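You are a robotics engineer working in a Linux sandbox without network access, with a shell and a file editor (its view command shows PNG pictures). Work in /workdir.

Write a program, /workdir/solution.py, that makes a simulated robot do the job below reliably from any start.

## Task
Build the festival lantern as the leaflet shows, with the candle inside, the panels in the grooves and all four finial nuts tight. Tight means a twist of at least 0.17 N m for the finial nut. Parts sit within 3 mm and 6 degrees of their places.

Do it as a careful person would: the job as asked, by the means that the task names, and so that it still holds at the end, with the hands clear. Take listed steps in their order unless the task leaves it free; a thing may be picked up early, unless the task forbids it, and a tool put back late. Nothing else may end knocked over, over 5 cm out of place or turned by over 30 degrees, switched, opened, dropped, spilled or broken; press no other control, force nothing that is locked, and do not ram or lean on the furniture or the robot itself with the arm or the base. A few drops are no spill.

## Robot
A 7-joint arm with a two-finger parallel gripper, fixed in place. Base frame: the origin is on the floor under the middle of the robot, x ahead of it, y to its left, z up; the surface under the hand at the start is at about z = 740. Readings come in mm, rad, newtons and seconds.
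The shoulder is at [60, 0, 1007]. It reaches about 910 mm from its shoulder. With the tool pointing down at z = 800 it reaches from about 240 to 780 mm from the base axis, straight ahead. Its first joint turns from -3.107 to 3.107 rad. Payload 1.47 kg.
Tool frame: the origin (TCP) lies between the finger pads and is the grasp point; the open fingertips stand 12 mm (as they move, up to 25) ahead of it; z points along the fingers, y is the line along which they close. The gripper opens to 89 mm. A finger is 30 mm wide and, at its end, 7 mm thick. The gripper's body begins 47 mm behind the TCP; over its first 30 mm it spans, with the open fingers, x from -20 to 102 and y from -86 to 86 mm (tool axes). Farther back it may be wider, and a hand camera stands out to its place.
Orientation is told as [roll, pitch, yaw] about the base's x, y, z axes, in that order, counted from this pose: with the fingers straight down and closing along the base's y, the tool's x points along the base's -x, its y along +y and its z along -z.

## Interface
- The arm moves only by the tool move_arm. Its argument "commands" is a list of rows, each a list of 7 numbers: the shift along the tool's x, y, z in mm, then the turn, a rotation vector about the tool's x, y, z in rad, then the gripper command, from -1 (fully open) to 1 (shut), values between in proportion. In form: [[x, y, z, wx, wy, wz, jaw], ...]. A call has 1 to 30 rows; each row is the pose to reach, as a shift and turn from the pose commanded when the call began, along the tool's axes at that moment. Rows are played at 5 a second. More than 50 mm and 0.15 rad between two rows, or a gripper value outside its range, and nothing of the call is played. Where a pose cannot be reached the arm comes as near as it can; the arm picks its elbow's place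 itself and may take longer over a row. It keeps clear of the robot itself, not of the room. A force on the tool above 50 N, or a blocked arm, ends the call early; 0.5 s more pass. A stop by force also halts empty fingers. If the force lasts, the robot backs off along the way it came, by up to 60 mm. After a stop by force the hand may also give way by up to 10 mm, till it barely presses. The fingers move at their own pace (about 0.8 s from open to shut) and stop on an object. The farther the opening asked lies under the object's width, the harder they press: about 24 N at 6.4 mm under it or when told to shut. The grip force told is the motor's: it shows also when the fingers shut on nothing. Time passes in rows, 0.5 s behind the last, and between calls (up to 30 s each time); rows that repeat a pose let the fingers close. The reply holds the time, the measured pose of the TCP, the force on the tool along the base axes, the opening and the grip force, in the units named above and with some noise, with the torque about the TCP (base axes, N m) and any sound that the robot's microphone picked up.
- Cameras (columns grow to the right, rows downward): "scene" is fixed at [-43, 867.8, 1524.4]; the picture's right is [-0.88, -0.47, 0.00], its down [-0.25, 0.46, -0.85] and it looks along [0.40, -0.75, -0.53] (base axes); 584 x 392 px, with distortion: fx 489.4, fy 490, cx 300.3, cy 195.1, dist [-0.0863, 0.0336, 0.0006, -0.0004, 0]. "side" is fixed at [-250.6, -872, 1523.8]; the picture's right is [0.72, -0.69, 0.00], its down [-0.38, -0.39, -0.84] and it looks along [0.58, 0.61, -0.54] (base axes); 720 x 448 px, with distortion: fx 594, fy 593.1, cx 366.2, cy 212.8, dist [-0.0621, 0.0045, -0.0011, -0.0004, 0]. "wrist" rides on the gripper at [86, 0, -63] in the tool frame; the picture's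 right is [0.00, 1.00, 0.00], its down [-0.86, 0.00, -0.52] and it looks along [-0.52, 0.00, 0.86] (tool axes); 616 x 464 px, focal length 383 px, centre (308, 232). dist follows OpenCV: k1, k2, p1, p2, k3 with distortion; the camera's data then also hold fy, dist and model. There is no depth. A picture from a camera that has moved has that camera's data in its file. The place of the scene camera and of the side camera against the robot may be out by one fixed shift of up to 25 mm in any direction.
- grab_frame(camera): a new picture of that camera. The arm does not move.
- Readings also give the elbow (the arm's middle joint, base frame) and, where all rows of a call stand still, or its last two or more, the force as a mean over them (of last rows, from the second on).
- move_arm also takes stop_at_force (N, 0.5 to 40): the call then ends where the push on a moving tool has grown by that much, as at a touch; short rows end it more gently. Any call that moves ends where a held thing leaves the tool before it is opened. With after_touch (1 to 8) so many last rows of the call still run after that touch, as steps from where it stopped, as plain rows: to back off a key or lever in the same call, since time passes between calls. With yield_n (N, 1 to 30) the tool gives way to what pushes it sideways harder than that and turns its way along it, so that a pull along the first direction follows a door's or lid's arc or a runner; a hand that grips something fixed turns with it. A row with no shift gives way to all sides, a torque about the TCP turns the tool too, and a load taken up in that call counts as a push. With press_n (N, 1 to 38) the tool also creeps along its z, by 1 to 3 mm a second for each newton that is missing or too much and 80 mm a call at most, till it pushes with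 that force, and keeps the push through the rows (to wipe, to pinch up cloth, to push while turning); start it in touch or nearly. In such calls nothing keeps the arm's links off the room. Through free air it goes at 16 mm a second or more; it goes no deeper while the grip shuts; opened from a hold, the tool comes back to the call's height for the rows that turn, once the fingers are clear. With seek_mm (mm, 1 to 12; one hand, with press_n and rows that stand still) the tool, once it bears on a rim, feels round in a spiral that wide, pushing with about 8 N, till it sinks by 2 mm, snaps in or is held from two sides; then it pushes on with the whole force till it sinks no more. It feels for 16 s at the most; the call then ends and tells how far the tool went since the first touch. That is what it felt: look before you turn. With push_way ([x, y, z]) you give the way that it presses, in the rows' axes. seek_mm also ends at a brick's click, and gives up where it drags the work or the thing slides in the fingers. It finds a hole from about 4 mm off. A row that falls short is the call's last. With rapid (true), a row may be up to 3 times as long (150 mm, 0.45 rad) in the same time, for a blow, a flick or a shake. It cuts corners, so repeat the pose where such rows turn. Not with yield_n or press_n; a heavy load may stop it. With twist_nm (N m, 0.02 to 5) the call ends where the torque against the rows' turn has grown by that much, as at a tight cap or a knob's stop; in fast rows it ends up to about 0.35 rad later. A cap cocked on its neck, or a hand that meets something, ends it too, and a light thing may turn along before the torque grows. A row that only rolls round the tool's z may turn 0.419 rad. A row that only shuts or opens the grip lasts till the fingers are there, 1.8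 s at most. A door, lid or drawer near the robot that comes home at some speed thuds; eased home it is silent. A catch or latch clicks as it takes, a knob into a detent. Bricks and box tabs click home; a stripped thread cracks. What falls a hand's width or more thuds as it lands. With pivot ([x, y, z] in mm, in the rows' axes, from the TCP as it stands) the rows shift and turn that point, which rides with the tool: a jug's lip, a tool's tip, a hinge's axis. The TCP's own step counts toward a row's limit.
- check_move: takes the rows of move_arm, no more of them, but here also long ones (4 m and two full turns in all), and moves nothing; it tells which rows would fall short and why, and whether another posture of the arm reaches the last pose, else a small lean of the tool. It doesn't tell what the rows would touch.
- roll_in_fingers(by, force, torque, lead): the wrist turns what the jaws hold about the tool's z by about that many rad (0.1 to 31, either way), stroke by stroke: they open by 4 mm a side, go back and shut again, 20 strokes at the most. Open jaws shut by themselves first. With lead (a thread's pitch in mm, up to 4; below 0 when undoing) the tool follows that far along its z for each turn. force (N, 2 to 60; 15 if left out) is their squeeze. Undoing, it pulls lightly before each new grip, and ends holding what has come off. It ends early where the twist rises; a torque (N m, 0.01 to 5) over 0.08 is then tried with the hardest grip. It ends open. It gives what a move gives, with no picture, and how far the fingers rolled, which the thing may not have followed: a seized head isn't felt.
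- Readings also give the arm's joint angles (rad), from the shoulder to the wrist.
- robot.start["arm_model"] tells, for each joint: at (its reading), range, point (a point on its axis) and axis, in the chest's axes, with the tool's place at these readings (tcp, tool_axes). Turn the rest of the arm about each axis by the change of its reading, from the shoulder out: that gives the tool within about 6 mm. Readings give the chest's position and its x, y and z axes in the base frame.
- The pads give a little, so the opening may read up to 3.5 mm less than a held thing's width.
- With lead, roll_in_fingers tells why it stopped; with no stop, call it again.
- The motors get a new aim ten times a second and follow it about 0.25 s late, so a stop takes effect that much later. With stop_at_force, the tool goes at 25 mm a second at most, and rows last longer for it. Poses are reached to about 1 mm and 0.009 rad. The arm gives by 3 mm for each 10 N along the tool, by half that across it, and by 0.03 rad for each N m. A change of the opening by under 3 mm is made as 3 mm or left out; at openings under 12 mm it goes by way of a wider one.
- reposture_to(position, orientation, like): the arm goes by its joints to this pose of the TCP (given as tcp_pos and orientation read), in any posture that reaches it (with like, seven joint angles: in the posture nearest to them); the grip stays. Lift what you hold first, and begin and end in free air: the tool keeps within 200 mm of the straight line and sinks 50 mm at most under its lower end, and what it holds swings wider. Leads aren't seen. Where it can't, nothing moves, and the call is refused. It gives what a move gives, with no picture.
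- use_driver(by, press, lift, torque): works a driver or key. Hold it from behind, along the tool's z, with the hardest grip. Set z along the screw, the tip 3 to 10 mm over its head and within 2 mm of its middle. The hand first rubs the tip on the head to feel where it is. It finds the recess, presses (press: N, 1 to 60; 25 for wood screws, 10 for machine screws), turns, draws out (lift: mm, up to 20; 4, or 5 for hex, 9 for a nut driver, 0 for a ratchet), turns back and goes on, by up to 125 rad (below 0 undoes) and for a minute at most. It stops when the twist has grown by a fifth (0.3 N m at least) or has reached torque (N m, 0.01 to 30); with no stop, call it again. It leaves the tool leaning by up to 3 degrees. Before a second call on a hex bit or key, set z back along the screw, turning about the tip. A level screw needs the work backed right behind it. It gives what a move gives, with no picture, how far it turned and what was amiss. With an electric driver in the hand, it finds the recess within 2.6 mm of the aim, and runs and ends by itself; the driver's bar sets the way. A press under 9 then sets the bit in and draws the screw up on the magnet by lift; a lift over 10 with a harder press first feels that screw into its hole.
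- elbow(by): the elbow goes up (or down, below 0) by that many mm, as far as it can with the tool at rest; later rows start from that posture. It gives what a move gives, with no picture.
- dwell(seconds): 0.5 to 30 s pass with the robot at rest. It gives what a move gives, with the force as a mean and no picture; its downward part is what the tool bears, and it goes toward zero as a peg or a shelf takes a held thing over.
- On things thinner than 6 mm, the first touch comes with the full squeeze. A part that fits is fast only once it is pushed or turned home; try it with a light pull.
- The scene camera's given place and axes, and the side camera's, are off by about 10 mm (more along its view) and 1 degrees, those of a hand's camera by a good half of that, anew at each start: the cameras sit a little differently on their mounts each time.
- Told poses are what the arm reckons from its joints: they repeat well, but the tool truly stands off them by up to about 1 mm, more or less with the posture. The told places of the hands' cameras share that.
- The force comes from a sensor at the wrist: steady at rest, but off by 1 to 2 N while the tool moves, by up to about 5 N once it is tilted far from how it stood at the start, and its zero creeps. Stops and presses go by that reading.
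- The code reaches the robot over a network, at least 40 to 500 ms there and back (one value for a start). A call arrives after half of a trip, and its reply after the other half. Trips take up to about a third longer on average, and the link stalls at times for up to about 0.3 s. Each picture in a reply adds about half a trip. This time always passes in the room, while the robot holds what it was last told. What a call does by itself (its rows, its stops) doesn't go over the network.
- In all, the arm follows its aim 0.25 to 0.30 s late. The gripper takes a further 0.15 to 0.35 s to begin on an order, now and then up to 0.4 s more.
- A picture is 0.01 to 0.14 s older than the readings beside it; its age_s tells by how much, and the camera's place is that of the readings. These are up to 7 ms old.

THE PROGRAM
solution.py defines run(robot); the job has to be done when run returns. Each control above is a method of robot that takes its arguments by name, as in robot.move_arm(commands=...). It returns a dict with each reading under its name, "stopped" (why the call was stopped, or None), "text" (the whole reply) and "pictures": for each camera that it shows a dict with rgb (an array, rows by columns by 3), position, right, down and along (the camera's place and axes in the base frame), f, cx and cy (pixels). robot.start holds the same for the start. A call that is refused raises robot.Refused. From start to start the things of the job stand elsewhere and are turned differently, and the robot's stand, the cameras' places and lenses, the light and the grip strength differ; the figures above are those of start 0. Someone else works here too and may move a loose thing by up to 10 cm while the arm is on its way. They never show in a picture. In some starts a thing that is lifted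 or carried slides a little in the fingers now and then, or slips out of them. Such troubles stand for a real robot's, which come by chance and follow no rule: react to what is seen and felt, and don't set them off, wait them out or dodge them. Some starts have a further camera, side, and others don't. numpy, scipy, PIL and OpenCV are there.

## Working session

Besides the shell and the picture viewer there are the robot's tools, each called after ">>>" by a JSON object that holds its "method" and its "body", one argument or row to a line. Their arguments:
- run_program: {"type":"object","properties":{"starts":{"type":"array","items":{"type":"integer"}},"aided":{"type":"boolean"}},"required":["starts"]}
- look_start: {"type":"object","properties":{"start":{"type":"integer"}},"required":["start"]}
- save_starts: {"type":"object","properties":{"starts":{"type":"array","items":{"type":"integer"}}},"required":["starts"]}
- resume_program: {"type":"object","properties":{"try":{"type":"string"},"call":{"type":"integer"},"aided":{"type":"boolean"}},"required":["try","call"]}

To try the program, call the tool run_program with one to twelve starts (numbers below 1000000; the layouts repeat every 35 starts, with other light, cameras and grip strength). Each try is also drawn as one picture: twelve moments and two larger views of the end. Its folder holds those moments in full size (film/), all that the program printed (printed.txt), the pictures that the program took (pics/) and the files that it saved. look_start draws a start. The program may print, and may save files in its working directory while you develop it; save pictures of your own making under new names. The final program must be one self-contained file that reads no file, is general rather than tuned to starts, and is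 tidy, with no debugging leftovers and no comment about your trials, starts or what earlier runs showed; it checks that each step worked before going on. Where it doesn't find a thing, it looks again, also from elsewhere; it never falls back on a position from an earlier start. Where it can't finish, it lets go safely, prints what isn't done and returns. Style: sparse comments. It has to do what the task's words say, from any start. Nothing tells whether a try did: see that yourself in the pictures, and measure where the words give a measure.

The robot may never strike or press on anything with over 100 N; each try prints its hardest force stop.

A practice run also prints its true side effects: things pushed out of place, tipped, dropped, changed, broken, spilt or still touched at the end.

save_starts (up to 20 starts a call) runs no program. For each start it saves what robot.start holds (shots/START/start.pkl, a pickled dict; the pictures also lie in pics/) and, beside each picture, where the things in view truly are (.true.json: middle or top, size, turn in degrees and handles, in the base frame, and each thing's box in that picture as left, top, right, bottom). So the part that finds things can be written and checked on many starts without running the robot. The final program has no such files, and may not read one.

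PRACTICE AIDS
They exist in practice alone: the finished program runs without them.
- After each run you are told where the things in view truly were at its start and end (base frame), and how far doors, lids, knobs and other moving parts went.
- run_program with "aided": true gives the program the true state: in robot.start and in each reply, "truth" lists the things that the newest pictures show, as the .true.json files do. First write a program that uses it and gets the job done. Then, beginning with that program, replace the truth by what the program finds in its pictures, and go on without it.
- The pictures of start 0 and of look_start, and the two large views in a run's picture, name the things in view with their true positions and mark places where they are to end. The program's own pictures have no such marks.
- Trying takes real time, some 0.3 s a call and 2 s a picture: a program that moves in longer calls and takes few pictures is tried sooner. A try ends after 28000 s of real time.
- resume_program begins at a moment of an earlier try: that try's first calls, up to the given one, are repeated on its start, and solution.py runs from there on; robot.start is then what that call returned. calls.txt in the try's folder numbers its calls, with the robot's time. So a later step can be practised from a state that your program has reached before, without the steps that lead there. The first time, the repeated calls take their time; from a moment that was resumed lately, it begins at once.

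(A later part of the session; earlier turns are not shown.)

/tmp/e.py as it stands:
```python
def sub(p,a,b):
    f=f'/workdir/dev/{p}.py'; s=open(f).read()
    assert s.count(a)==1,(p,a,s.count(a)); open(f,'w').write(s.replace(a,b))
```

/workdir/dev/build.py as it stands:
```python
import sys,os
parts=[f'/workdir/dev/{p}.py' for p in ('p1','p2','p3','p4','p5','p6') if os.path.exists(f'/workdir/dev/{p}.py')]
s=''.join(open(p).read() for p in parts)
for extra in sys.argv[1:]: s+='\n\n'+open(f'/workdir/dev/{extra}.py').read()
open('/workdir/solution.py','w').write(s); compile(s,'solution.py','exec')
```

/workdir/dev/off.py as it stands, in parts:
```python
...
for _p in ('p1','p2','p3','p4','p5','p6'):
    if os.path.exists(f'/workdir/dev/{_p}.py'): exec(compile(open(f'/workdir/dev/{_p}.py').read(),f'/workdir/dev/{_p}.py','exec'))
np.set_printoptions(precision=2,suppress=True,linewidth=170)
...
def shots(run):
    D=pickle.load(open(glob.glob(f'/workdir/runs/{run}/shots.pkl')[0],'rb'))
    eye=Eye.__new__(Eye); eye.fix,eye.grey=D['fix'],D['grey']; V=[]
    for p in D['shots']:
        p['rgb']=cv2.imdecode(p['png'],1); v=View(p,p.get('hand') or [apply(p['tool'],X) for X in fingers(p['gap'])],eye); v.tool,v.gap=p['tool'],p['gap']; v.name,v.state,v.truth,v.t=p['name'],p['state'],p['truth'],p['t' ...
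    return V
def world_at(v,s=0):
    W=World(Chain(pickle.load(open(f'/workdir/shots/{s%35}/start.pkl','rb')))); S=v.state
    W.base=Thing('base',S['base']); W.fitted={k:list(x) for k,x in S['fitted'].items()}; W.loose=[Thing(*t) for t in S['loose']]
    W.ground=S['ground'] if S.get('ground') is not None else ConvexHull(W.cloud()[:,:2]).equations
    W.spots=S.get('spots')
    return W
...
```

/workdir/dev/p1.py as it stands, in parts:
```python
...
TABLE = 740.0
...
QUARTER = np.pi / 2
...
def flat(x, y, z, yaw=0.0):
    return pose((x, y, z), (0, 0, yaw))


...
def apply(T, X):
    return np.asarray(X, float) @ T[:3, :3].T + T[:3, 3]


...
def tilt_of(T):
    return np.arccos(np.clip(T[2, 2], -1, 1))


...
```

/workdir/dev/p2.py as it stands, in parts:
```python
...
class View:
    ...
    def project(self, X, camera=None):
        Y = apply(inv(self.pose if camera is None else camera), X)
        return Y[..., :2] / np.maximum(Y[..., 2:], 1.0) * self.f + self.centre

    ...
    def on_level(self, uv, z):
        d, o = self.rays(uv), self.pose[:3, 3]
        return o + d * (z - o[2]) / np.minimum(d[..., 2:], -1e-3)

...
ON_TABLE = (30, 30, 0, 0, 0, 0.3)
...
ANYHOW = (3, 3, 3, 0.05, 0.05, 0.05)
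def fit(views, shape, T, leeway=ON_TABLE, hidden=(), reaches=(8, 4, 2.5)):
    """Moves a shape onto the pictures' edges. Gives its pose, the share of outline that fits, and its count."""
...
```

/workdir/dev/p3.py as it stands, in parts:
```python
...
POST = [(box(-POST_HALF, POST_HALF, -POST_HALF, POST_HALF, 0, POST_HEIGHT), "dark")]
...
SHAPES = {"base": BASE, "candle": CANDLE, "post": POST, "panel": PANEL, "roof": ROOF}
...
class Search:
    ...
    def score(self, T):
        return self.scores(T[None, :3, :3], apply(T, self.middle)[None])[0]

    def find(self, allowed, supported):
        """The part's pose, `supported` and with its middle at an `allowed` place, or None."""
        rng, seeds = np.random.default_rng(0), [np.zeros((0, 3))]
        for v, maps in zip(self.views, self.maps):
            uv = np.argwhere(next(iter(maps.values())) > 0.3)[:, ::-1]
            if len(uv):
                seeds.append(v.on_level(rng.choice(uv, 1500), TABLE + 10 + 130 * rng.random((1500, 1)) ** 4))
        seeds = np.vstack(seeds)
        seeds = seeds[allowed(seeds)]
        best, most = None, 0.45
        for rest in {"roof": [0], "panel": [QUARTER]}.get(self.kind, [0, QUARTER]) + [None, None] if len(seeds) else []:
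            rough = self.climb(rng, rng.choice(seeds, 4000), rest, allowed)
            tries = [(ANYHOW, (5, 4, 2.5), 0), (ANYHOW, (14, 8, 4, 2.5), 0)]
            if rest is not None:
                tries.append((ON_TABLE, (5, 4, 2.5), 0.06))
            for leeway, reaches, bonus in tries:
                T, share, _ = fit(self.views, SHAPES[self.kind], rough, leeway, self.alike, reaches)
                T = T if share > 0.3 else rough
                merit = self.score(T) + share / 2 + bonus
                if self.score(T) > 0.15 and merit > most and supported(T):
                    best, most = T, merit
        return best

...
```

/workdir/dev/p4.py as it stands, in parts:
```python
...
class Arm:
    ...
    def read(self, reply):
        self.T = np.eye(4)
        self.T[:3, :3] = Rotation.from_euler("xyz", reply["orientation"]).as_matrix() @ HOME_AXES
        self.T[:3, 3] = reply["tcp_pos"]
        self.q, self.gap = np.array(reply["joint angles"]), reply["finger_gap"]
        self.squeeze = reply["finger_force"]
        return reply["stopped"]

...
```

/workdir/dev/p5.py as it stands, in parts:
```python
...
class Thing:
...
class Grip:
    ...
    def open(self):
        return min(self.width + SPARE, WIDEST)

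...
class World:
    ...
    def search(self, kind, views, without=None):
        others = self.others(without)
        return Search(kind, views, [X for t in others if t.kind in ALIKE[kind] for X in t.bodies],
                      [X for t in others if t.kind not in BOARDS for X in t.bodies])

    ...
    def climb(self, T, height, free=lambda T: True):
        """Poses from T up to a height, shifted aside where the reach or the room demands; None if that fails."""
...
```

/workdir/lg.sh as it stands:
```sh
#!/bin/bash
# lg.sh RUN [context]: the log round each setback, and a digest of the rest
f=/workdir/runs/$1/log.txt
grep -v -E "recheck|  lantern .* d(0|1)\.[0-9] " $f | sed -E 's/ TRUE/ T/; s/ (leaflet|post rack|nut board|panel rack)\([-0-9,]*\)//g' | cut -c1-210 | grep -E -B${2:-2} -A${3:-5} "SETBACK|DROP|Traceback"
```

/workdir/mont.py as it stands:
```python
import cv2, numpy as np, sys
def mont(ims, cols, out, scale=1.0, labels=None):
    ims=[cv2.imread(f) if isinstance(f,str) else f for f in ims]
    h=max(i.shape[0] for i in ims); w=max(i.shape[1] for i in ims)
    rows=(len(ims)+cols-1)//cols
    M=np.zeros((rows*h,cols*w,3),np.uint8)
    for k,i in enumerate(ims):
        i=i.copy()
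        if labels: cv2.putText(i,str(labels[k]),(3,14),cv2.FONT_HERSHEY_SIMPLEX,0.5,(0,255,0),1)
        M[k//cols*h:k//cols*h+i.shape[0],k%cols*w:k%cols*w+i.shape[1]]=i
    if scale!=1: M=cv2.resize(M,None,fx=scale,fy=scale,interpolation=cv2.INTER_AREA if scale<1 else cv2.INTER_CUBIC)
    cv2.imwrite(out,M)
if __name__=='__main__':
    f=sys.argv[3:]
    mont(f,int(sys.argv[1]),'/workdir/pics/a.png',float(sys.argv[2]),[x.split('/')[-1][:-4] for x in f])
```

```bash
cd /workdir && cat > /tmp/t_s2.py <<'EOF'
exec(open('/workdir/dev/off.py').read())
import time
V=shots('041_start67')
true=np.array([134.3,561,807.5])
for a,b in ((22,33),(33,39),(39,45)):
    W=world_at(V[b-1],67); W.loose=[t for t in W.loose if t.kind!='post']+[Thing('post',flat(210.3,536.1,752,.707)),Thing('post',flat(164.9,589.3,752,.707))]
    views=V[a:b]; S=W.search('post',views); allowed=lambda P:np.linalg.norm(P-true,axis=1)<100
    rng, seeds = np.random.default_rng(0), [np.zeros((0, 3))]
    for v, maps in zip(S.views, S.maps):
        uv = np.argwhere(next(iter(maps.values())) > 0.3)[:, ::-1]
        if len(uv): seeds.append(v.on_level(rng.choice(uv, 1500), TABLE + 10 + 130 * rng.random((1500, 1)) ** 4))
    seeds = np.vstack(seeds); seeds = seeds[allowed(seeds)]
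    print(a,b)
    for k in range(5):
        t=time.time(); rough=S.climb(rng,rng.choice(seeds,4000),None,allowed); t1=time.time()
        o=f"rough err {np.linalg.norm(Thing('post',rough).middle-true):.0f} t{np.degrees(tilt_of(rough)):.0f} s{S.score(rough):.2f} |"
        for spin in (0,.52,1.05):
            T,share,n=fit(views,POST,rough@flat(0,0,0,spin),ANYHOW,S.alike,(14,8,4,2.5))
            T,share,n=fit(views,POST,T,ANYHOW,S.alike,(14,8,4,2.5))
            o+=f" e{np.linalg.norm(Thing('post',T).middle-true):.0f} s{S.score(T):.2f} sh{share:.2f} |"
        print(o,f'{t1-t:.1f} {time.time()-t1:.1f}')
ims=[]
Tt=[t for t in V[45].state['loose'] if t[0]=='post' and tilt_of(t[1])>.3][0][1]
for v in V[33:45]:
    u=v.project(true[None])[0].astype(int); c=np.zeros((240,240,3),np.uint8)
    im=np.ascontiguousarray(v.rgb[:,:,::-1]); cv2.polylines(im,[cv2.convexHull(v.project(apply(Tt,POST[0][0])).astype(np.int32))],True,(0,255,0))
    im=cv2.copyMakeBorder(im,120,120,120,120,0); ims.append(im[u[1]:u[1]+240,u[0]:u[0]+240])
cv2.imwrite('/tmp/s2.png',np.vstack([np.hstack(ims[:6]),np.hstack(ims[6:])]))
EOF
python3 /tmp/t_s2.py
```

```text
22 33
rough err 3 t146 s0.63 | e1 s0.53 sh0.49 | e2 s0.55 sh0.55 | e3 s0.52 sh0.56 | 0.3 0.4
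rough err 5 t148 s0.63 | e2 s0.53 sh0.51 | e2 s0.56 sh0.55 | e3 s0.52 sh0.56 | 0.3 0.3
rough err 3 t147 s0.64 | e2 s0.55 sh0.58 | e2 s0.55 sh0.57 | e0 s0.60 sh0.49 | 0.3 0.3
rough err 3 t33 s0.63 | e2 s0.55 sh0.58 | e0 s0.60 sh0.46 | e2 s0.55 sh0.56 | 0.3 0.4
rough err 2 t146 s0.64 | e2 s0.55 sh0.60 | e2 s0.56 sh0.56 | e0 s0.60 sh0.46 | 0.3 0.3
33 39
rough err 18 t154 s0.58 | e3 s0.36 sh0.35 | e0 s0.42 sh0.55 | e4 s0.45 sh0.49 | 0.2 0.2
rough err 18 t153 s0.58 | e4 s0.40 sh0.26 | e0 s0.41 sh0.54 | e2 s0.41 sh0.38 | 0.2 0.2
rough err 18 t154 s0.58 | e4 s0.41 sh0.28 | e0 s0.41 sh0.55 | e4 s0.45 sh0.49 | 0.2 0.2
rough err 19 t154 s0.58 | e4 s0.42 sh0.38 | e0 s0.42 sh0.54 | e4 s0.45 sh0.48 | 0.2 0.2
rough err 19 t154 s0.58 | e3 s0.35 sh0.35 | e0 s0.41 sh0.56 | e4 s0.45 sh0.47 | 0.2 0.2
39 45
rough err 18 t155 s0.67 | e0 s0.58 sh0.61 | e3 s0.57 sh0.42 | e3 s0.42 sh0.11 | 0.2 0.2
rough err 18 t155 s0.67 | e0 s0.58 sh0.60 | e3 s0.56 sh0.42 | e2 s0.51 sh0.19 | 0.2 0.2
rough err 17 t25 s0.67 | e0 s0.58 sh0.62 | e3 s0.44 sh0.12 | e3 s0.56 sh0.43 | 0.2 0.2
rough err 18 t154 s0.67 | e0 s0.58 sh0.62 | e3 s0.56 sh0.42 | e0 s0.58 sh0.62 | 0.2 0.2
rough err 18 t155 s0.67 | e0 s0.58 sh0.62 | e3 s0.56 sh0.43 | e0 s0.58 sh0.62 | 0.2 0.2
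```

View /tmp/s2.png

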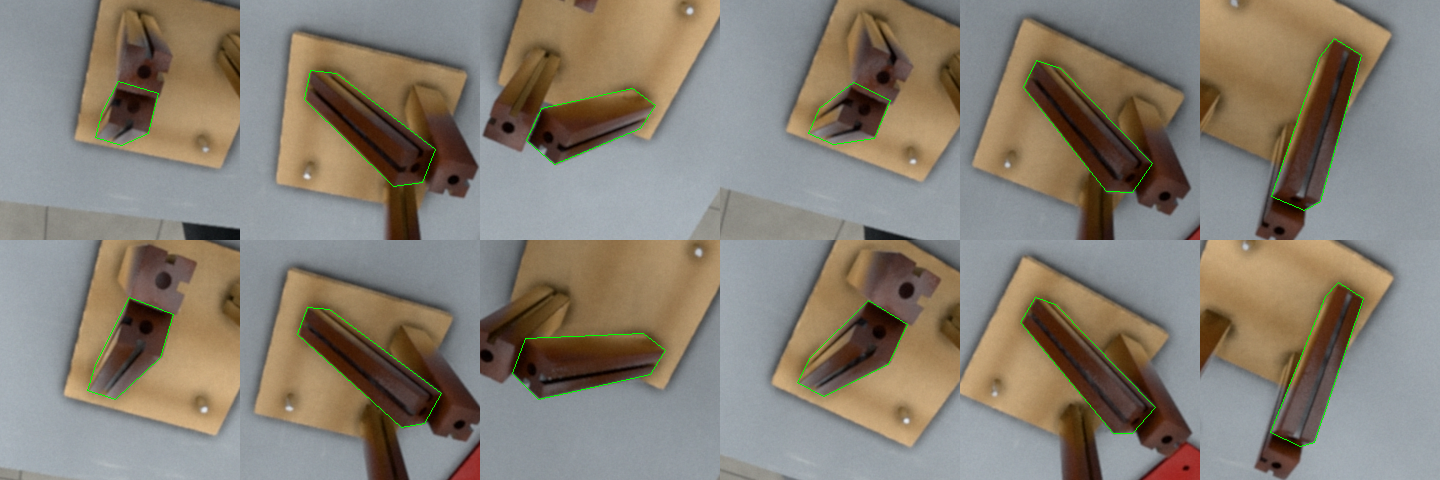

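```bash
cd /workdir && cp -r dev/p?.py dev/old/ 2>/dev/null; mkdir -p dev/old/p041 && cp dev/p?.py dev/old/p041/; R=$(grep -l "locate" runs/02[3-9]*/log.txt runs/030*/log.txt runs/041*/log.txt | cut -d/ -f2 | grep -v 025 | tr '\n' ' '); echo $R; echo $R > /tmp/R; (timeout 560 python3 dev/t_search.py $R > /tmp/before.txt 2>&1 &) ; sleep 5
cat > /tmp/ed.py <<'EOF'
exec(open('/tmp/e.py').read())
sub('p3','''            tries = [(ANYHOW, (5, 4, 2.5), 0), (ANYHOW, (14, 8, 4, 2.5), 0)]
            if rest is not None:
                tries.append((ON_TABLE, (5, 4, 2.5), 0.06))
            for leeway, reaches, bonus in tries:
                T, share, _ = fit(self.views, SHAPES[self.kind], rough, leeway, self.alike, reaches)
                T = T if share > 0.3 else rough
                merit = self.score(T) + share / 2 + bonus
''','''            tries = [(rough, ANYHOW, 0)] + [(rough, ON_TABLE, 0.1)] * (rest is not None)
            for spin in np.arange(3 if self.kind == "post" else 1) * QUARTER / 3:
                T = rough @ flat(0, 0, 0, spin)
                for _ in range(2):
                    T = fit(self.views, SHAPES[self.kind], T, ANYHOW, self.alike, (14, 8, 4))[0]
                tries.append((T, ANYHOW, 0))
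            for start, leeway, bonus in tries:
                T, share, _ = fit(self.views, SHAPES[self.kind], start, leeway, self.alike, (5, 4, 2.5))
                T = T if share > 0.3 else rough
                merit = self.score(T) + 0.8 * share + bonus
''')
sub('p3',"best, most = None, 0.45","best, most = None, 0.55")
EOF
python3 /tmp/ed.py; timeout 550 python3 dev/t_search.py $R > /tmp/after.txt 2>&1; wc -l /tmp/before.txt /tmp/after.txt
```

```text
023_start12 023_start3 024_start0 026_start16 027_start68 029_start45 030_start56 041_start63 041_start67
  8 /tmp/before.txt
  8 /tmp/after.txt
 16 total
```

```bash
cd /workdir && cat /tmp/after.txt
```

```text
Traceback (most recent call last):
  File "/workdir/dev/t_search.py", line 22, in <module>
    for n,kind,views,W,q in cases(run):
                            ~~~~~^^^^^
  File "/workdir/dev/t_search.py", line 5, in cases
    V=shots(run); s=int(run.split('start')[1]); seen={}
  File "<string>", line 38, in shots
IndexError: list index out of range
```

```bash
cd /workdir && R=""; for r in $(cat /tmp/R); do [ -f runs/$r/shots.pkl ] && R="$R $r"; done; echo $R | tee /tmp/R; ls runs; df -h /workdir | tail -1
sed "s#/workdir/dev/{_p}#/workdir/dev/old/p041/{_p}#g" dev/off.py > /tmp/off_old.py; sed "s#/workdir/dev/off.py#/tmp/off_old.py#" dev/t_search.py > /tmp/t_search_old.py
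timeout 550 python3 /tmp/t_search_old.py $R > /tmp/before.txt 2>&1 &
timeout 550 python3 dev/t_search.py $R > /tmp/after.txt 2>&1; wait; paste -d'\n' /tmp/before.txt <(sed 's/.*err/                                         NEW err/' /tmp/after.txt)
```

```text
024_start0 027_start68 029_start45 030_start56 041_start63 041_start67
004_start0
005_start0
006_start0
007_start1
007_start13
007_start19
007_start2
007_start23
007_start25
007_start3
007_start33
007_start34
007_start4
007_start6
007_start8
008_start0
009_start0
010_start0
011_start0
012_start0
013_start0
014_start0
015_start1
015_start2
015_start3
015_start4
015_start5
015_start6
016_start6
017_start6
018_start1
019_start0
019_start6
020_start0
020_start6
021_start1
021_start9
022_start0
022_start4
022_start5
022_start9
023_start12
023_start3
024_start0
024_start6
025_start14
025_start7
026_start15
026_start16
027_start68
027_start9
028_start36
028_start37
028_start41
028_start43
028_start46
028_start48
029_start45
029_start54
029_start58
029_start60
029_start66
029_start69
030_start52
030_start53
030_start55
030_start56
030_start57
030_start59
031_start53
032_start53
033_start53
034_start53
035_start53
036_start53
037_start53
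038_start53
039_start56
040_start53
041_start61
041_start62
041_start63
041_start64
041_start65
041_start67
/dev/vda        252G  3.6G   78G   5% /
024 0 18 ? 4 panel true [473.0, -22.0, 741.0] 57.0 90 err [-1.2  0.7  0.5] y-123 t90 x-0 1s
                                         NEW err [-1.2  0.7  0.5] y-123 t90 x-0 1s
024 0 22 ? 8 panel true [461.0, -42.0, 741.0] 56.0 90 err [11.4 20.3  0.5] y-123 t90 x0 1s
                                         NEW err [11.4 20.3  0.5] y-123 t90 x0 1s
027 68 30 sur 11 post true [529.0, 478.0, 790.0] -134.0 0 err [-0.5  1.3  0. ] y45 t0 x0 2s
                                         NEW err [-0.5  1.3  0. ] y45 t0 x0 3s
029 45 22 sur 11 candle true [228.0, 625.0, 774.0] 131.0 0 err [  1.1   0.8 -10. ] y23 t0 x0 2s
                                         NEW err [  1.1   0.8 -10. ] y23 t0 x0 2s
030 56 47 exa 6 panel true [576.0, 275.0, 799.0] -56.0 2 err [ 0.3 -0.1  1. ] y124 t1 x-0 1s
                                         NEW err [ 0.3 -0.1  1. ] y124 t1 x-0 1s
030 56 62 sur 11 panel true [521.0, 230.0, 799.0] -50.0 3 err None  1s
                                         NEW err None  1s
041 63 33 sur 11 post true [229.0, 477.0, 750.0] 49.0 90 err [-0.  -1.1 -0.2] y-132 t90 x0 2s
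                                         NEW err [-0.  -1.1 -0.2] y-132 t90 x0 3s
041 63 37 exa 4 post true [229.0, 477.0, 750.0] 49.0 90 err [ 0.7 -0.6 -0.2] y48 t90 x-0 1s
                                         NEW err [ 0.7 -0.6 -0.2] y48 t90 x-0 1s
041 63 45 exa 4 post true [229.0, 477.0, 750.0] 49.0 90 err [ 0.9  0.1 -0.2] y-132 t90 x0 1s
                                         NEW err [ 0.9  0.1 -0.2] y-132 t90 x0 1s
041 63 57 exa 8 post true [273.0, 402.0, 750.0] 47.0 90 err None  1s
                                         NEW err None  2s
041 67 33 sur 11 post true [134.0, 562.0, 807.0] 128.0 35 err [ 0.4 -1.1  0.2] y127 t35 x-3 2s
                                         NEW err [ 0.4 -1.1  0.2] y127 t35 x-3 3s
041 67 39 exa 6 post true [134.0, 562.0, 807.0] 128.0 35 err [ 6.6 -2.3 -8.6] y178 t23 x8 1s
                                         NEW err [ 0.1 -0.9  0.3] y128 t36 x-2 2s
041 67 45 exa 11 post true [134.0, 562.0, 807.0] 128.0 35 err [ 6.   0.2 -7.1] y-159 t16 x7 2s
                                         NEW err [ 0.3 -1.3  0.5] y127 t36 x-3 3s
041 67 56 exa 6 post true [290.0, 593.0, 760.0] -145.0 95 err [12.3 -2.7 31.6] y33 t20 x7 1s
                                         NEW err [12.3 -2.7 31.6] y33 t20 x7 2s
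041 67 68 sur 11 post true [291.0, 593.0, 760.0] -145.0 95 err [18.8  2.2 29.3] y-53 t33 x-19 2s
                                         NEW err [19.3  2.2 29.5] y-52 t33 x-19 3s
041 67 68 sur 11 post true [291.0, 593.0, 760.0] -145.0 95 err [18.8  2.2 29.3] y-53 t33 x-19 2s
                                         NEW err [19.3  2.2 29.5] y-52 t33 x-19 2s
041 67 72 exa 4 post true [291.0, 593.0, 760.0] -145.0 95 err [ 0.5 -1.3  0.9] y-54 t82 x10 1s
                                         NEW err [ 0.4 -1.5  1.4] y-54 t81 x14 1s
```

```bash
cd /workdir && cat dev/c1.py && python3 dev/build.py dbg c1
```

```text
CAP=2400; MISS=4; NOSCREW=True
```

>>> {"method": "run_program", "body": {
  "starts": [53,67,56,5],
  "aided": true
}}

```text
start 53: the program ran to its end; ended at 974 s after 511 calls; force stops 0; side effects: none; picture: runs/042_start53/film.png
truly, at the start (base frame, mm): lantern base middle [390.0, 427.0, 810.0], turned 141.0 degrees; electric candle middle [308.0, 213.0, 774.0], turned -118.0 degrees; lantern roof middle [198.0, 661.0, 767.0], turned -160.0 degrees; grooved post middle [98.0, 517.0, 802.0], turned -32.0 degrees; grooved post middle [157.0, 480.0, 802.0], turned 58.0 degrees; grooved post middle [61.0, 458.0, 802.0], turned 148.0 degrees; grooved post middle [121.0, 421.0, 802.0], turned -122.0 degrees; lantern panel middle [499.0, 283.0, 799.0], turned -55.0 degrees; lantern panel middle [540.0, 311.0, 799.0], turned -55.0 degrees; lantern panel middle [581.0, 340.0, 799.0], turned -55.0 degrees; lantern panel middle [622.0, 368.0, 799.0], turned -55.0 degrees; finial nut middle [385.0, 125.0, 752.0], turned -28.0 degrees; finial nut middle [741.0, 235.0, 752.0], turned 62.0 degrees; finial nut middle [540.0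, 461.0, 752.0], turned -44.0 degrees; finial nut middle [660.0, 260.0, 752.0], turned -10.0 degrees; post holder middle [109.0, 469.0, 755.0], turned -32.0 degrees
truly, at the end (base frame, mm): lantern base middle [389.0, 426.0, 810.0], turned 141.0 degrees; electric candle middle [389.0, 426.0, 796.0], turned -117.0 degrees; lantern roof middle [389.0, 426.0, 889.0], turned 141.0 degrees; grooved post middle [321.0, 419.0, 812.0], turned -39.0 degrees; grooved post middle [395.0, 358.0, 812.0], turned 51.0 degrees; grooved post middle [456.0, 433.0, 812.0], turned 140.0 degrees; grooved post middle [382.0, 493.0, 812.0], turned -129.0 degrees; lantern panel middle [419.0, 463.0, 814.0], turned 141.0 degrees; lantern panel middle [358.0, 389.0, 814.0], turned 141.0 degrees; lantern panel middle [352.0, 456.0, 814.0], turned 51.0 degrees; lantern panel middle [426.0, 396.0, 814.0], turned 51.0 degrees; finial nut middle [382.0, 494.0, 886.0], turned 20.0 degrees; finial nut middle [321.0, 419.0, 886.0], turned 53.0 degrees; finial nut middle [396.0, 359.0, 886.0], turned 141.0 degrees; finial nut middle [456.0, 433.0, 886.0], turned -49.0 degrees; post holder middle [109.0, 468.0, 755.0], turned -32.0 degrees
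Setback: the post has left the fingers
Setback: the post has left the fingers
END {'candle': 1, 'post': 4, 'panel': 4, 'roof': 1, 'nut': 4} tight 4 974s real 984s cpu 56

start 67: the program ran to its end; ended at 814 s after 421 calls; force stops 0; side effects: none; picture: runs/042_start67/film.png
truly, at the start (base frame, mm): lantern base middle [487.0, 320.0, 810.0], turned 86.0 degrees; electric candle middle [327.0, 362.0, 774.0], turned 179.0 degrees; lantern roof middle [377.0, 598.0, 767.0], turned -147.0 degrees; grooved post middle [166.0, 589.0, 802.0], turned -50.0 degrees; grooved post middle [211.0, 536.0, 802.0], turned 40.0 degrees; grooved post middle [112.0, 544.0, 802.0], turned 130.0 degrees; grooved post middle [158.0, 490.0, 802.0], turned -140.0 degrees; lantern panel middle [557.0, 149.0, 799.0], turned -46.0 degrees; lantern panel middle [592.0, 184.0, 799.0], turned -46.0 degrees; lantern panel middle [628.0, 219.0, 799.0], turned -46.0 degrees; lantern panel middle [664.0, 254.0, 799.0], turned -46.0 degrees; finial nut middle [429.0, 165.0, 752.0], turned -92.0 degrees; finial nut middle [788.0, 237.0, 752.0], turned -6.0 degrees; finial nut middle [751.0, 318.0, 752.0], turned 97.0 degrees; finial nut middle [597.0, 460.0, 752.0], turned -89.0 degrees; finial holder middle [700.0, 120.0, 750.0], turned -45.0 degrees
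truly, at the end (base frame, mm): lantern base middle [487.0, 320.0, 810.0], turned 86.0 degrees; electric candle middle [487.0, 320.0, 796.0], turned 115.0 degrees; lantern roof middle [487.0, 320.0, 889.0], turned 176.0 degrees; grooved post middle [442.0, 371.0, 812.0], turned -94.0 degrees; grooved post middle [436.0, 275.0, 812.0], turned -3.0 degrees; grooved post middle [532.0, 269.0, 812.0], turned 86.0 degrees; grooved post middle [538.0, 365.0, 812.0], turned 176.0 degrees; lantern panel middle [535.0, 318.0, 814.0], turned 86.0 degrees; lantern panel middle [490.0, 368.0, 814.0], turned -4.0 degrees; lantern panel middle [439.0, 324.0, 814.0], turned 86.0 degrees; lantern panel middle [485.0, 273.0, 814.0], turned -4.0 degrees; finial nut middle [538.0, 365.0, 886.0], turned -81.0 degrees; finial nut middle [442.0, 371.0, 886.0], turned 9.0 degrees; finial nut middle [532.0, 269.0, 886.0], turned 154.0 degrees; finial nut middle [436.0, 275.0, 886.0], turned -93.0 degrees; panel holder middle [607.0, 199.0, 753.0], turned -46.0 degrees
Setback: the roof has left the fingers
END {'candle': 1, 'post': 4, 'panel': 4, 'roof': 1, 'nut': 4} tight 4 814s real 787s cpu 43

start 56: the program ran to its end; ended at 929 s after 479 calls; force stops 0; side effects: none; picture: runs/042_start56/film.png
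truly, at the start (base frame, mm): lantern base middle [400.0, 372.0, 810.0], turned -172.0 degrees; electric candle middle [244.0, 297.0, 774.0], turned 90.0 degrees; lantern roof middle [269.0, 601.0, 767.0], turned -125.0 degrees; grooved post middle [123.0, 493.0, 802.0], turned -12.0 degrees; grooved post middle [192.0, 479.0, 802.0], turned 78.0 degrees; grooved post middle [109.0, 425.0, 802.0], turned 168.0 degrees; grooved post middle [178.0, 410.0, 802.0], turned -102.0 degrees; lantern panel middle [456.0, 194.0, 799.0], turned -56.0 degrees; lantern panel middle [498.0, 222.0, 799.0], turned -56.0 degrees; lantern panel middle [539.0, 250.0, 799.0], turned -56.0 degrees; lantern panel middle [581.0, 278.0, 799.0], turned -56.0 degrees; finial nut middle [614.0, 370.0, 752.0], turned 61.0 degrees; finial nut middle [706.0, 286.0, 752.0], turned 102.0 degrees; finial nut middle [687.0, 238.0, 752.0], turned 160.0 degrees; finial nut middle [744.0, 255.0, 752.0], turned 45.0 degrees; post holder middle [150.0, 452.0, 755.0], turned -12.0 degrees
truly, at the end (base frame, mm): lantern base middle [400.0, 372.0, 810.0], turned -172.0 degrees; electric candle middle [400.0, 372.0, 796.0], turned 37.0 degrees; lantern roof middle [400.0, 372.0, 889.0], turned -172.0 degrees; grooved post middle [346.0, 413.0, 812.0], turned -82.0 degrees; grooved post middle [359.0, 318.0, 812.0], turned 8.0 degrees; grooved post middle [454.0, 330.0, 812.0], turned 98.0 degrees; grooved post middle [441.0, 426.0, 812.0], turned -174.0 degrees; lantern panel middle [393.0, 419.0, 814.0], turned 8.0 degrees; lantern panel middle [352.0, 365.0, 814.0], turned 98.0 degrees; lantern panel middle [407.0, 324.0, 814.0], turned 8.0 degrees; finial nut middle [441.0, 426.0, 886.0],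 turned 128.0 degrees; finial nut middle [454.0, 330.0, 886.0], turned 110.0 degrees; finial nut middle [358.0, 318.0, 886.0], turned 157.0 degrees; finial nut middle [346.0, 413.0, 886.0], turned 37.0 degrees; post holder middle [150.0, 452.0, 755.0], turned -12.0 degrees; leaflet middle [609.0, 593.0, 873.0], turned -48.0 degrees
Setback: the panel has left the fingers
Setback: the roof has left the fingers
END {'candle': 1, 'post': 4, 'panel': 4, 'roof': 1, 'nut': 4} tight 4 928s real 883s cpu 53

start 5: the program ran to its end; ended at 1072 s after 506 calls; force stops 0; side effects: none; picture: runs/042_start5/film.png
truly, at the start (base frame, mm): lantern base middle [454.0, 382.0, 810.0], turned -61.0 degrees; electric candle middle [290.0, 236.0, 774.0], turned 152.0 degrees; lantern roof middle [331.0, 527.0, 767.0], turned -136.0 degrees; grooved post middle [174.0, 520.0, 802.0], turned -52.0 degrees; grooved post middle [217.0, 465.0, 802.0], turned 38.0 degrees; grooved post middle [118.0, 477.0, 802.0], turned 128.0 degrees; grooved post middle [161.0, 422.0, 802.0], turned -142.0 degrees; lantern panel middle [548.0, 104.0, 799.0], turned -38.0 degrees; lantern panel middle [579.0, 143.0, 799.0], turned -38.0 degrees; lantern panel middle [609.0, 183.0, 799.0], turned -38.0 degrees; lantern panel middle [640.0, 222.0, 799.0], turned -38.0 degrees; finial nut middle [713.0, 312.0, 752.0], turned -51.0 degrees; finial nut middle [365.0, 239.0, 752.0], turned 51.0 degrees; finial nut middle [778.0, 144.0, 752.0], turned -14.0 degrees; finial nut middle [621.0, 364.0, 752.0], turned 86.0 degrees; post holder middle [168.0, 471.0, 755.0], turned -52.0 degrees
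truly, at the end (base frame, mm): lantern base middle [454.0, 382.0, 810.0], turned -61.0 degrees; electric candle middle [454.0, 381.0, 796.0], turned 138.0 degrees; lantern roof middle [455.0, 382.0, 889.0], turned -151.0 degrees; grooved post middle [389.0, 400.0, 812.0], turned -61.0 degrees; grooved post middle [435.0, 316.0, 812.0], turned 29.0 degrees; grooved post middle [520.0, 363.0, 812.0], turned 120.0 degrees; grooved post middle [473.0, 447.0, 812.0], turned -150.0 degrees; lantern panel middle [495.0, 405.0, 814.0], turned 119.0 degrees; lantern panel middle [412.0, 358.0, 814.0], turned 119.0 degrees; lantern panel middle [431.0, 423.0, 814.0], turned 29.0 degrees; lantern panel middle [477.0, 339.0, 814.0], turned 29.0 degrees; finial nut middle [389.0, 400.0, 886.0], turned -96.0 degrees; finial nut middle [472.0, 447.0, 886.0], turned 91.0 degrees; finial nut middle [519.0, 363.0, 886.0], turned 2.0 degrees; finial nut middle [436.0, 316.0, 886.0], turned 160.0 degrees; leaflet middle [645.0, 591.0, 873.0], turned -51.0 degrees
Setback: the post has left the fingers
END {'candle': 1, 'post': 4, 'panel': 4, 'roof': 1, 'nut': 4} tight 4 1072s real 1002s cpu 64
```

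```bash
cd /workdir; for r in 53 67 56 5; do echo == $r; ./lg.sh 042_start$r 1 7 | cut -c1-170; done
```

```text
== 53
[199s c106] examine 25 post (157.0,480.0,752.0 y60.7 t0) [157. 480. 802.] T [158.0, 480.0, 802.0] y58.0 t0
[215s c114] !! SETBACK in take the post has left the fingers (157.2,480.4,859.5 y-29.4 t180) gap 34.7
[259s c149]   locate 37 post None  
[259s c149] survey 37 base (389.5,426.6,740.0 y50.7 t0) roof(197,660) post(158,478) post(100,516) panel(622,367) panel(581,338) panel(539,310) panel(498,281) nut(659,258)
[277s c155] examine 39 post (156.8,479.6,752.0 y60.7 t0) [156.8 479.6 802. ] T [158.0, 480.0, 802.0] y61.0 t0
[294s c162] take post (156.8,479.6,834.0 y-29.3 t180) leave (396.2,359.0,844.0 y-39.3 t180) early 0 gap 20.0 grip 28.0
[299s c163] stop: stopped in row 22: the held thing left the tool; the commanded pose is now the measured one
[300s c164] !! SETBACK in travel the post has left the fingers (339.1,330.0,969.9 y-38.1 t180) gap 34.7
[345s c198]   locate 51 post (327.1,322.6,740.0 y-36.7 t0) [327.1 322.6 790. ] T [328.0, 323.0, 790.0] y53.0 t0
[345s c198] survey 51 base (389.5,426.6,740.0 y50.7 t0) roof(197,660) post(100,516) panel(622,370) panel(581,341) panel(539,313) panel(498,284) nut(386,129) nut(659,261) 
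[361s c204] examine 53 post (97.2,516.4,752.0 y-31.3 t0) [ 97.2 516.4 802. ] T [98.0, 516.0, 802.0] y-32.0 t0
[374s c211] take post (97.2,516.4,834.0 y148.7 t180) leave (321.9,419.9,844.0 y140.7 t180) early 0 gap 20.0 grip 28.0
[393s c217]   lower True high -0.4 [322.2 420.2 843.6] [-1.   0.4  0.7] gap 20.0
[393s c217] in -0.4 bias [0. 0. 0.]
[405s c226] examine 57 post (327.5,322.8,740.0 y51.3 t0) [327.5 322.8 790. ] T [328.0, 323.0, 790.0] y53.0 t0
== 67
[522s c263] stop: stopped in row 4: the held thing left the tool; the commanded pose is now the measured one
[523s c264] !! SETBACK in travel the roof has left the fingers (424.6,539.8,839.5 y69.1 t180) gap 38.0
[565s c299] survey 63 base (487.0,319.1,740.0 y86.3 t0) roof(389,594) nut(596,459) nut(746,318) nut(431,165) nut(785,237)
[589s c311] examine 67 roof (388.6,593.9,740.0 y30.9 t0) [388.6 593.9 767.5] T [388.0, 594.0, 767.0] y-149.0 t0
[602s c317] take roof (388.6,593.9,791.0 y75.9 t180) leave (487.0,319.1,913.0 y41.3 t180) early 0 gap 22.4 grip 28.0
[608s c320]   thought (487.4,319.4,910.9 y-3.7 t0)
[608s c320]   seen (486.6,319.0,910.4 y-3.8 t0) T [487.0, 319.0, 938.0] y176.0 t0
[618s c324]   lower True high -0.2 [488.  320.3 913.3] [ 0.4 -0.4  0.5] gap 22.4
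[618s c324] in -0.2 bias [-0.3  0.6  0. ]
== 56
[381s c186] stop: stopped in row 4: the held thing left the tool; the commanded pose is now the measured one
[382s c187] !! SETBACK in travel the panel has left the fingers (489.6,238.9,949.1 y-50.4 t180) gap 18.1
[427s c221]   locate 51 panel None  
[427s c221] survey 51 base (399.7,371.4,740.0 y7.8 t0) roof(269,600) panel(577,277) panel(536,248) panel(494,220) nut(701,285) nut(683,237) nut(740,255) nut(611,366)
[445s c227] examine 53 panel (495.5,222.3,752.0 y124.2 t0) [495.5 222.3 799. ] T [495.0, 223.0, 799.0] y-56.0 t3
[460s c234] take panel (495.5,222.3,831.5 y-55.8 t180) leave (393.3,419.0,846.5 y7.8 t180) early 0 gap 2.7 grip 25.2
[467s c236]   drift [-0.23, 0.01, 0.26, -0.0, -0.06, 0.0, 0.04] [140.1, 79.9, 1282.9]
[479s c240]   lower True high 5.7 [393.7 419.4 852.2] [0.5 0.1 1.2] gap 2.7
[479s c240] in 5.7 bias [0. 0. 0.]
--
[625s c317] stop: stopped in row 5: the held thing left the tool; the commanded pose is now the measured one
[627s c318] !! SETBACK in travel the roof has left the fingers (273.5,538.4,842.6 y90.1 t180) gap 38.1
[673s c353] survey 79 base (399.7,371.4,740.0 y7.8 t0) roof(269,585) nut(743,255) nut(683,237) nut(704,285) nut(611,369)
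[698s c365] examine 83 roof (270.4,585.4,740.0 y52.2 t0) [270.4 585.4 767.5] T [270.0, 586.0, 767.0] y-128.0 t0
[712s c372] take roof (270.4,585.4,791.0 y97.2 t180) leave (399.7,371.4,913.0 y52.8 t180) early 0 gap 22.4 grip 28.2
[718s c375]   thought (399.9,371.6,910.9 y8.0 t0)
[718s c375]   seen (399.8,371.6,910.5 y8.2 t0) T [400.0, 372.0, 938.0] y-172.0 t0
[728s c379]   lower True high 0.0 [400.3 371.8 913.4] [ 1.4 -0.1  1. ] gap 22.4
[728s c379] in 0.0 bias [0. 0. 0.]
== 5
[236s c114] stop: stopped in row 23: the held thing left the tool; the commanded pose is now the measured one
[237s c115] !! SETBACK in travel the post has left the fingers (387.1,298.4,962.4 y30.2 t180) gap 34.8
[285s c149]   locate 37 post (450.6,331.1,749.8 y-87.8 t90) [400.7 329.2 749.8] T [399.0, 331.0, 770.0] y29.0 t67
[285s c149] survey 37 base (454.1,381.5,740.0 y29.2 t0) roof(332,525) post(174,520) panel(640,223) panel(609,184) panel(577,146) panel(546,107) nut(365,240) nut(710,312) 
[315s c162]   locate 41 post (353.6,329.2,751.5 y98.4 t68) [399.8 331.9 770.6] T [399.0, 331.0, 770.0] y29.0 t67
[315s c162] examine 41 post (353.6,329.2,751.5 y98.4 t68) [399.8 331.9 770.6] T [399.0, 331.0, 770.0] y29.0 t67
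[330s c169] examine 43 post (173.8,519.7,752.0 y-51.5 t0) [173.8 519.7 802. ] T [174.0, 519.0, 802.0] y-52.0 t0
[345s c176] take post (173.8,519.7,834.0 y128.5 t180) leave (388.8,400.0,844.0 y119.2 t180) early 0 gap 20.0 grip 28.5
[366s c182]   lower True high -0.2 [389.1 400.5 843.8] [-0.2 -0.2  0.3] gap 20.0
```

```bash
cd /workdir && python3 dev/build.py && awk 'length>120' solution.py; wc solution.py; cat dev/p1.py | head -60; python3 -m pyflakes solution.py 2>&1 | head; grep -n -E "open\(['\"]|pickle|import " solution.py
```

```text
 1838 11340 87372 solution.py
"""Builds the festival lantern: candle, four posts, four panels, roof, four finial nuts.

Lengths are in mm, angles in rad, poses are 4 x 4 matrices. Parts are found with the hand's
camera by fitting their outlines; each is seated by feel and then checked.
"""
import itertools
from dataclasses import dataclass

import cv2
import numpy as np
from scipy.spatial import ConvexHull
from scipy.spatial.transform import Rotation

TABLE = 740.0
SHOULDER = np.array([60.0, 0.0, 1007.0])
UP = np.array([0.0, 0.0, 1.0])
QUARTER = np.pi / 2


# ---------------------------------------------------------------- geometry

def pose(p=(0, 0, 0), w=(0, 0, 0)):
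    T = np.eye(4)
    T[:3, :3] = cv2.Rodrigues(np.array(w, float))[0]
    T[:3, 3] = p
    return T


def flat(x, y, z, yaw=0.0):
    return pose((x, y, z), (0, 0, yaw))


def inv(T):
    out = np.eye(4)
    out[:3, :3] = T[:3, :3].T
    out[:3, 3] = -T[:3, :3].T @ T[:3, 3]
    return out


def apply(T, X):
    return np.asarray(X, float) @ T[:3, :3].T + T[:3, 3]


def nudged(T, shift=(0, 0, 0), turn=(0, 0, 0)):
    """T shifted, and turned about its own origin, both along the outer frame's axes."""
    out = pose(T[:3, 3] + shift, turn)
    out[:3, :3] = out[:3, :3] @ T[:3, :3]
    return out


def rotvec(T):
    return Rotation.from_matrix(T[:3, :3]).as_rotvec()


def yaw_of(T):
    return np.arctan2(T[1, 0], T[0, 0])


def tilt_of(T):
    return np.arccos(np.clip(T[2, 2], -1, 1))
python3.13: No module named pyflakes
6:import itertools
7:from dataclasses import dataclass
9:import cv2
10:import numpy as np
11:from scipy.spatial import ConvexHull
12:from scipy.spatial.transform import Rotation
```

```bash
cd /workdir && cp solution.py dev/old/clean_A.py
```

```text
(no output)
```

>>> {"method": "run_program", "body": {
  "starts": [1000,1011,1022,1033]
}}

```text
start 1000: the program ran to its end; ended at 2587 s after 1160 calls; force stops 1, the hardest at 50 N; side effects: none; picture: runs/043_start1000/film.png
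truly, at the start (base frame, mm): lantern base middle [464.0, 428.0, 810.0], turned 141.0 degrees; electric candle middle [-38.0, 572.0, 774.0], turned -43.0 degrees; lantern roof middle [306.0, 571.0, 767.0], turned -141.0 degrees; grooved post middle [101.0, 563.0, 802.0], turned -27.0 degrees; grooved post middle [164.0, 531.0, 802.0], turned 63.0 degrees; grooved post middle [69.0, 500.0, 802.0], turned 153.0 degrees; grooved post middle [132.0, 468.0, 802.0], turned -117.0 degrees; lantern panel middle [459.0, 208.0, 799.0], turned -42.0 degrees; lantern panel middle [492.0, 245.0, 799.0], turned -42.0 degrees; lantern panel middle [525.0, 282.0, 799.0], turned -42.0 degrees; lantern panel middle [559.0, 320.0, 799.0], turned -42.0 degrees; finial nut middle [389.0, 185.0, 752.0], turned 57.0 degrees; finial nut middle [617.0, 246.0, 752.0], turned -51.0 degrees; finial nut middle [362.0, 291.0, 752.0], turned 123.0 degrees; finial nut middle [584.0, 65.0, 752.0], turned -12.0 degrees; panel holder middle [509.0, 264.0, 753.0], turned -42.0 degrees
truly, at the end (base frame, mm): lantern base middle [463.0, 428.0, 810.0], turned 141.0 degrees; electric candle middle [463.0, 428.0, 796.0], turned -84.0 degrees; lantern roof middle [462.0, 429.0, 889.0], turned -129.0 degrees; grooved post middle [395.0, 420.0, 812.0], turned -39.0 degrees; grooved post middle [471.0, 361.0, 812.0], turned 139.0 degrees; grooved post middle [531.0, 436.0, 812.0], turned 143.0 degrees; grooved post middle [456.0, 496.0, 812.0], turned -129.0 degrees; lantern panel middle [494.0, 466.0, 814.0], turned -39.0 degrees; lantern panel middle [433.0, 391.0, 814.0], turned -38.0 degrees; lantern panel middle [500.0, 398.0, 814.0], turned 51.0 degrees; lantern panel middle [426.0, 458.0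, 814.0], turned 51.0 degrees; finial nut middle [531.0, 436.0, 880.0], turned 48.0 degrees; finial nut middle [471.0, 361.0, 880.0], turned 45.0 degrees; finial nut middle [456.0, 496.0, 880.0], turned 177.0 degrees; finial nut middle [396.0, 421.0, 880.0], turned 56.0 degrees; panel holder middle [506.0, 260.0, 753.0], turned -41.0 degrees
Setback: the fingers didn't get the candle
Setback: the post has left the fingers
Setback: the panel doesn't go in
Setback: the panel doesn't go in
Setback: the panel has left the fingers
Setback: the panel doesn't go in
Setback: the panel doesn't go in
Setback: a move was stopped in row 19: the force on the tool passed its limit at 50 N (the readings are from after the stop); the commanded pose is now the measured one
Setback: the panel has left the fingers

start 1011: the program ran to its end; ended at 1725 s after 576 calls; force stops 0; side effects: none; picture: runs/043_start1011/film.png
truly, at the start (base frame, mm): lantern base middle [627.0, 421.0, 810.0], turned 42.0 degrees; electric candle middle [250.0, 404.0, 774.0], turned 34.0 degrees; lantern roof middle [488.0, 589.0, 767.0], turned -28.0 degrees; grooved post middle [323.0, 535.0, 802.0], turned -46.0 degrees; grooved post middle [371.0, 484.0, 802.0], turned 44.0 degrees; grooved post middle [272.0, 486.0, 802.0], turned 134.0 degrees; grooved post middle [321.0, 436.0, 802.0], turned -136.0 degrees; lantern panel middle [609.0, 97.0, 799.0], turned -25.0 degrees; lantern panel middle [630.0, 142.0, 799.0], turned -25.0 degrees; lantern panel middle [651.0, 187.0, 799.0], turned -25.0 degrees; lantern panel middle [672.0, 233.0, 799.0], turned -25.0 degrees; finial nut middle [711.0, 58.0, 752.0], turned 83.0 degrees; finial nut middle [699.0, -29.0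, 752.0], turned 162.0 degrees; finial nut middle [839.0, 255.0, 752.0], turned -125.0 degrees; finial nut middle [553.0, 233.0, 752.0], turned -137.0 degrees; panel holder middle [641.0, 166.0, 753.0], turned -25.0 degrees
truly, at the end (base frame, mm): lantern base middle [555.0, 361.0, 810.0], turned 42.0 degrees; electric candle middle [554.0, 361.0, 796.0], turned -118.0 degrees; lantern roof middle [555.0, 361.0, 889.0], turned -48.0 degrees; grooved post middle [487.0, 364.0, 812.0], turned -46.0 degrees; grooved post middle [552.0, 293.0, 812.0], turned 43.0 degrees; grooved post middle [623.0, 358.0, 812.0], turned 132.0 degrees; grooved post middle [558.0, 429.0, 812.0], turned -139.0 degrees; lantern panel middle [590.0, 393.0, 814.0], turned -48.0 degrees; lantern panel middle [519.0, 328.0, 814.0], turned -48.0 degrees; lantern panel middle [586.0, 325.0, 814.0], turned 42.0 degrees; lantern panel middle [522.0, 396.0, 814.0], turned 42.0 degrees; finial nut middle [558.0, 429.0, 880.0], turned 175.0 degrees; finial nut middle [622.0, 358.0, 880.0], turned 176.0 degrees; finial nut middle [551.0, 293.0, 880.0], turned -95.0 degrees; finial nut middle [487.0, 364.0, 880.0], turned -24.0 degrees; panel holder middle [639.0, 161.0, 753.0], turned -25.0 degrees
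Setback: the candle has moved
Setback: the roof has left the fingers

start 1022: the program ran to its end; ended at 1767 s after 511 calls; force stops 0; side effects: none; picture: runs/043_start1022/film.png
truly, at the start (base frame, mm): lantern base middle [448.0, 401.0, 810.0], turned 56.0 degrees; electric candle middle [255.0, 368.0, 774.0], turned 68.0 degrees; lantern roof middle [311.0, 574.0, 767.0], turned 39.0 degrees; grooved post middle [154.0, 535.0, 802.0], turned -65.0 degrees; grooved post middle [183.0, 472.0, 802.0], turned 25.0 degrees; grooved post middle [91.0, 506.0, 802.0], turned 115.0 degrees; grooved post middle [120.0, 442.0, 802.0], turned -155.0 degrees; lantern panel middle [518.0, 239.0, 799.0], turned -52.0 degrees; lantern panel middle [557.0, 270.0, 799.0], turned -52.0 degrees; lantern panel middle [596.0, 301.0, 799.0], turned -52.0 degrees; lantern panel middle [635.0, 332.0, 799.0], turned -52.0 degrees; finial nut middle [757.0, 182.0, 752.0], turned 108.0 degrees; finial nut middle [716.0, 99.0, 752.0], turned -40.0 degrees; finial nut middle [350.0, 267.0, 752.0], turned 179.0 degrees; finial nut middle [621.0, 180.0, 752.0], turned 177.0 degrees; post holder middle [137.0, 489.0, 755.0], turned -65.0 degrees
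truly, at the end (base frame, mm): lantern base middle [448.0, 401.0, 810.0], turned 56.0 degrees; electric candle middle [448.0, 401.0, 796.0], turned 64.0 degrees; lantern roof middle [448.0, 402.0, 889.0], turned 56.0 degrees; grooved post middle [381.0, 388.0, 812.0], turned -34.0 degrees; grooved post middle [435.0, 468.0, 812.0], turned -124.0 degrees; grooved post middle [460.0, 335.0, 812.0], turned 55.0 degrees; grooved post middle [515.0, 414.0, 812.0], turned 145.0 degrees; lantern panel middle [475.0, 441.0, 814.0], turned -34.0 degrees; lantern panel middle [421.0, 361.0, 814.0], turned -34.0 degrees; lantern panel middle [488.0, 374.0, 814.0], turned 55.0 degrees; lantern panel middle [408.0, 427.0, 814.0], turned 56.0 degrees; finial nut middle [460.0, 334.0, 880.0], turned -177.0 degrees; finial nut middle [435.0, 468.0, 880.0], turned -9.0 degrees; finial nut middle [515.0, 413.0, 880.0], turned -151.0 degrees; finial nut middle [381.0, 388.0, 880.0], turned -107.0 degrees; panel holder middle [575.0, 285.0, 753.0], turned -51.0 degrees
Setback: the candle has moved

start 1033: the program ran to its end; ended at 2313 s after 917 calls; force stops 0; side effects: none; picture: runs/043_start1033/film.png
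truly, at the start (base frame, mm): lantern base middle [390.0, 427.0, 810.0], turned 141.0 degrees; electric candle middle [308.0, 213.0, 774.0], turned -118.0 degrees; lantern roof middle [198.0, 661.0, 767.0], turned -160.0 degrees; grooved post middle [98.0, 517.0, 802.0], turned -32.0 degrees; grooved post middle [157.0, 480.0, 802.0], turned 58.0 degrees; grooved post middle [61.0, 458.0, 802.0], turned 148.0 degrees; grooved post middle [121.0, 421.0, 802.0], turned -122.0 degrees; lantern panel middle [499.0, 283.0, 799.0], turned -55.0 degrees; lantern panel middle [540.0, 311.0, 799.0], turned -55.0 degrees; lantern panel middle [581.0, 340.0, 799.0], turned -55.0 degrees; lantern panel middle [622.0, 368.0, 799.0], turned -55.0 degrees; finial nut middle [385.0, 125.0, 752.0], turned -28.0 degrees; finial nut middle [741.0, 235.0, 752.0], turned 62.0 degrees; finial nut middle [540.0, 461.0, 752.0], turned -44.0 degrees; finial nut middle [660.0, 260.0, 752.0], turned -10.0 degrees; post holder middle [109.0, 469.0, 755.0], turned -32.0 degrees
truly, at the end (base frame, mm): lantern base middle [391.0, 426.0, 810.0], turned 141.0 degrees; electric candle middle [391.0, 426.0, 796.0], turned -112.0 degrees; lantern roof middle [391.0, 426.0, 889.0], turned 141.0 degrees; grooved post middle [323.0, 419.0, 812.0], turned -39.0 degrees; grooved post middle [397.0, 358.0, 812.0], turned 51.0 degrees; grooved post middle [458.0, 433.0, 812.0], turned 143.0 degrees; grooved post middle [384.0, 493.0, 812.0], turned -130.0 degrees; lantern panel middle [421.0, 463.0, 814.0], turned 141.0 degrees; lantern panel middle [360.0, 389.0, 814.0], turned 141.0 degrees; lantern panel middle [354.0, 456.0, 814.0], turned 51.0 degrees; lantern panel middle [428.0, 395.0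, 814.0], turned 51.0 degrees; finial nut middle [384.0, 494.0, 880.0], turned 9.0 degrees; finial nut middle [397.0, 358.0, 880.0], turned 91.0 degrees; finial nut middle [458.0, 433.0, 880.0], turned 99.0 degrees; finial nut middle [323.0, 419.0, 880.0], turned -111.0 degrees; post holder middle [109.0, 468.0, 755.0], turned -32.0 degrees
Setback: the post has left the fingers
Setback: the nut has left the fingers
Setback: the nut has left the fingers
Setback: the nut has left the fingers
Setback: the nut isn't where it was
Setback: the nut isn't where it was
```

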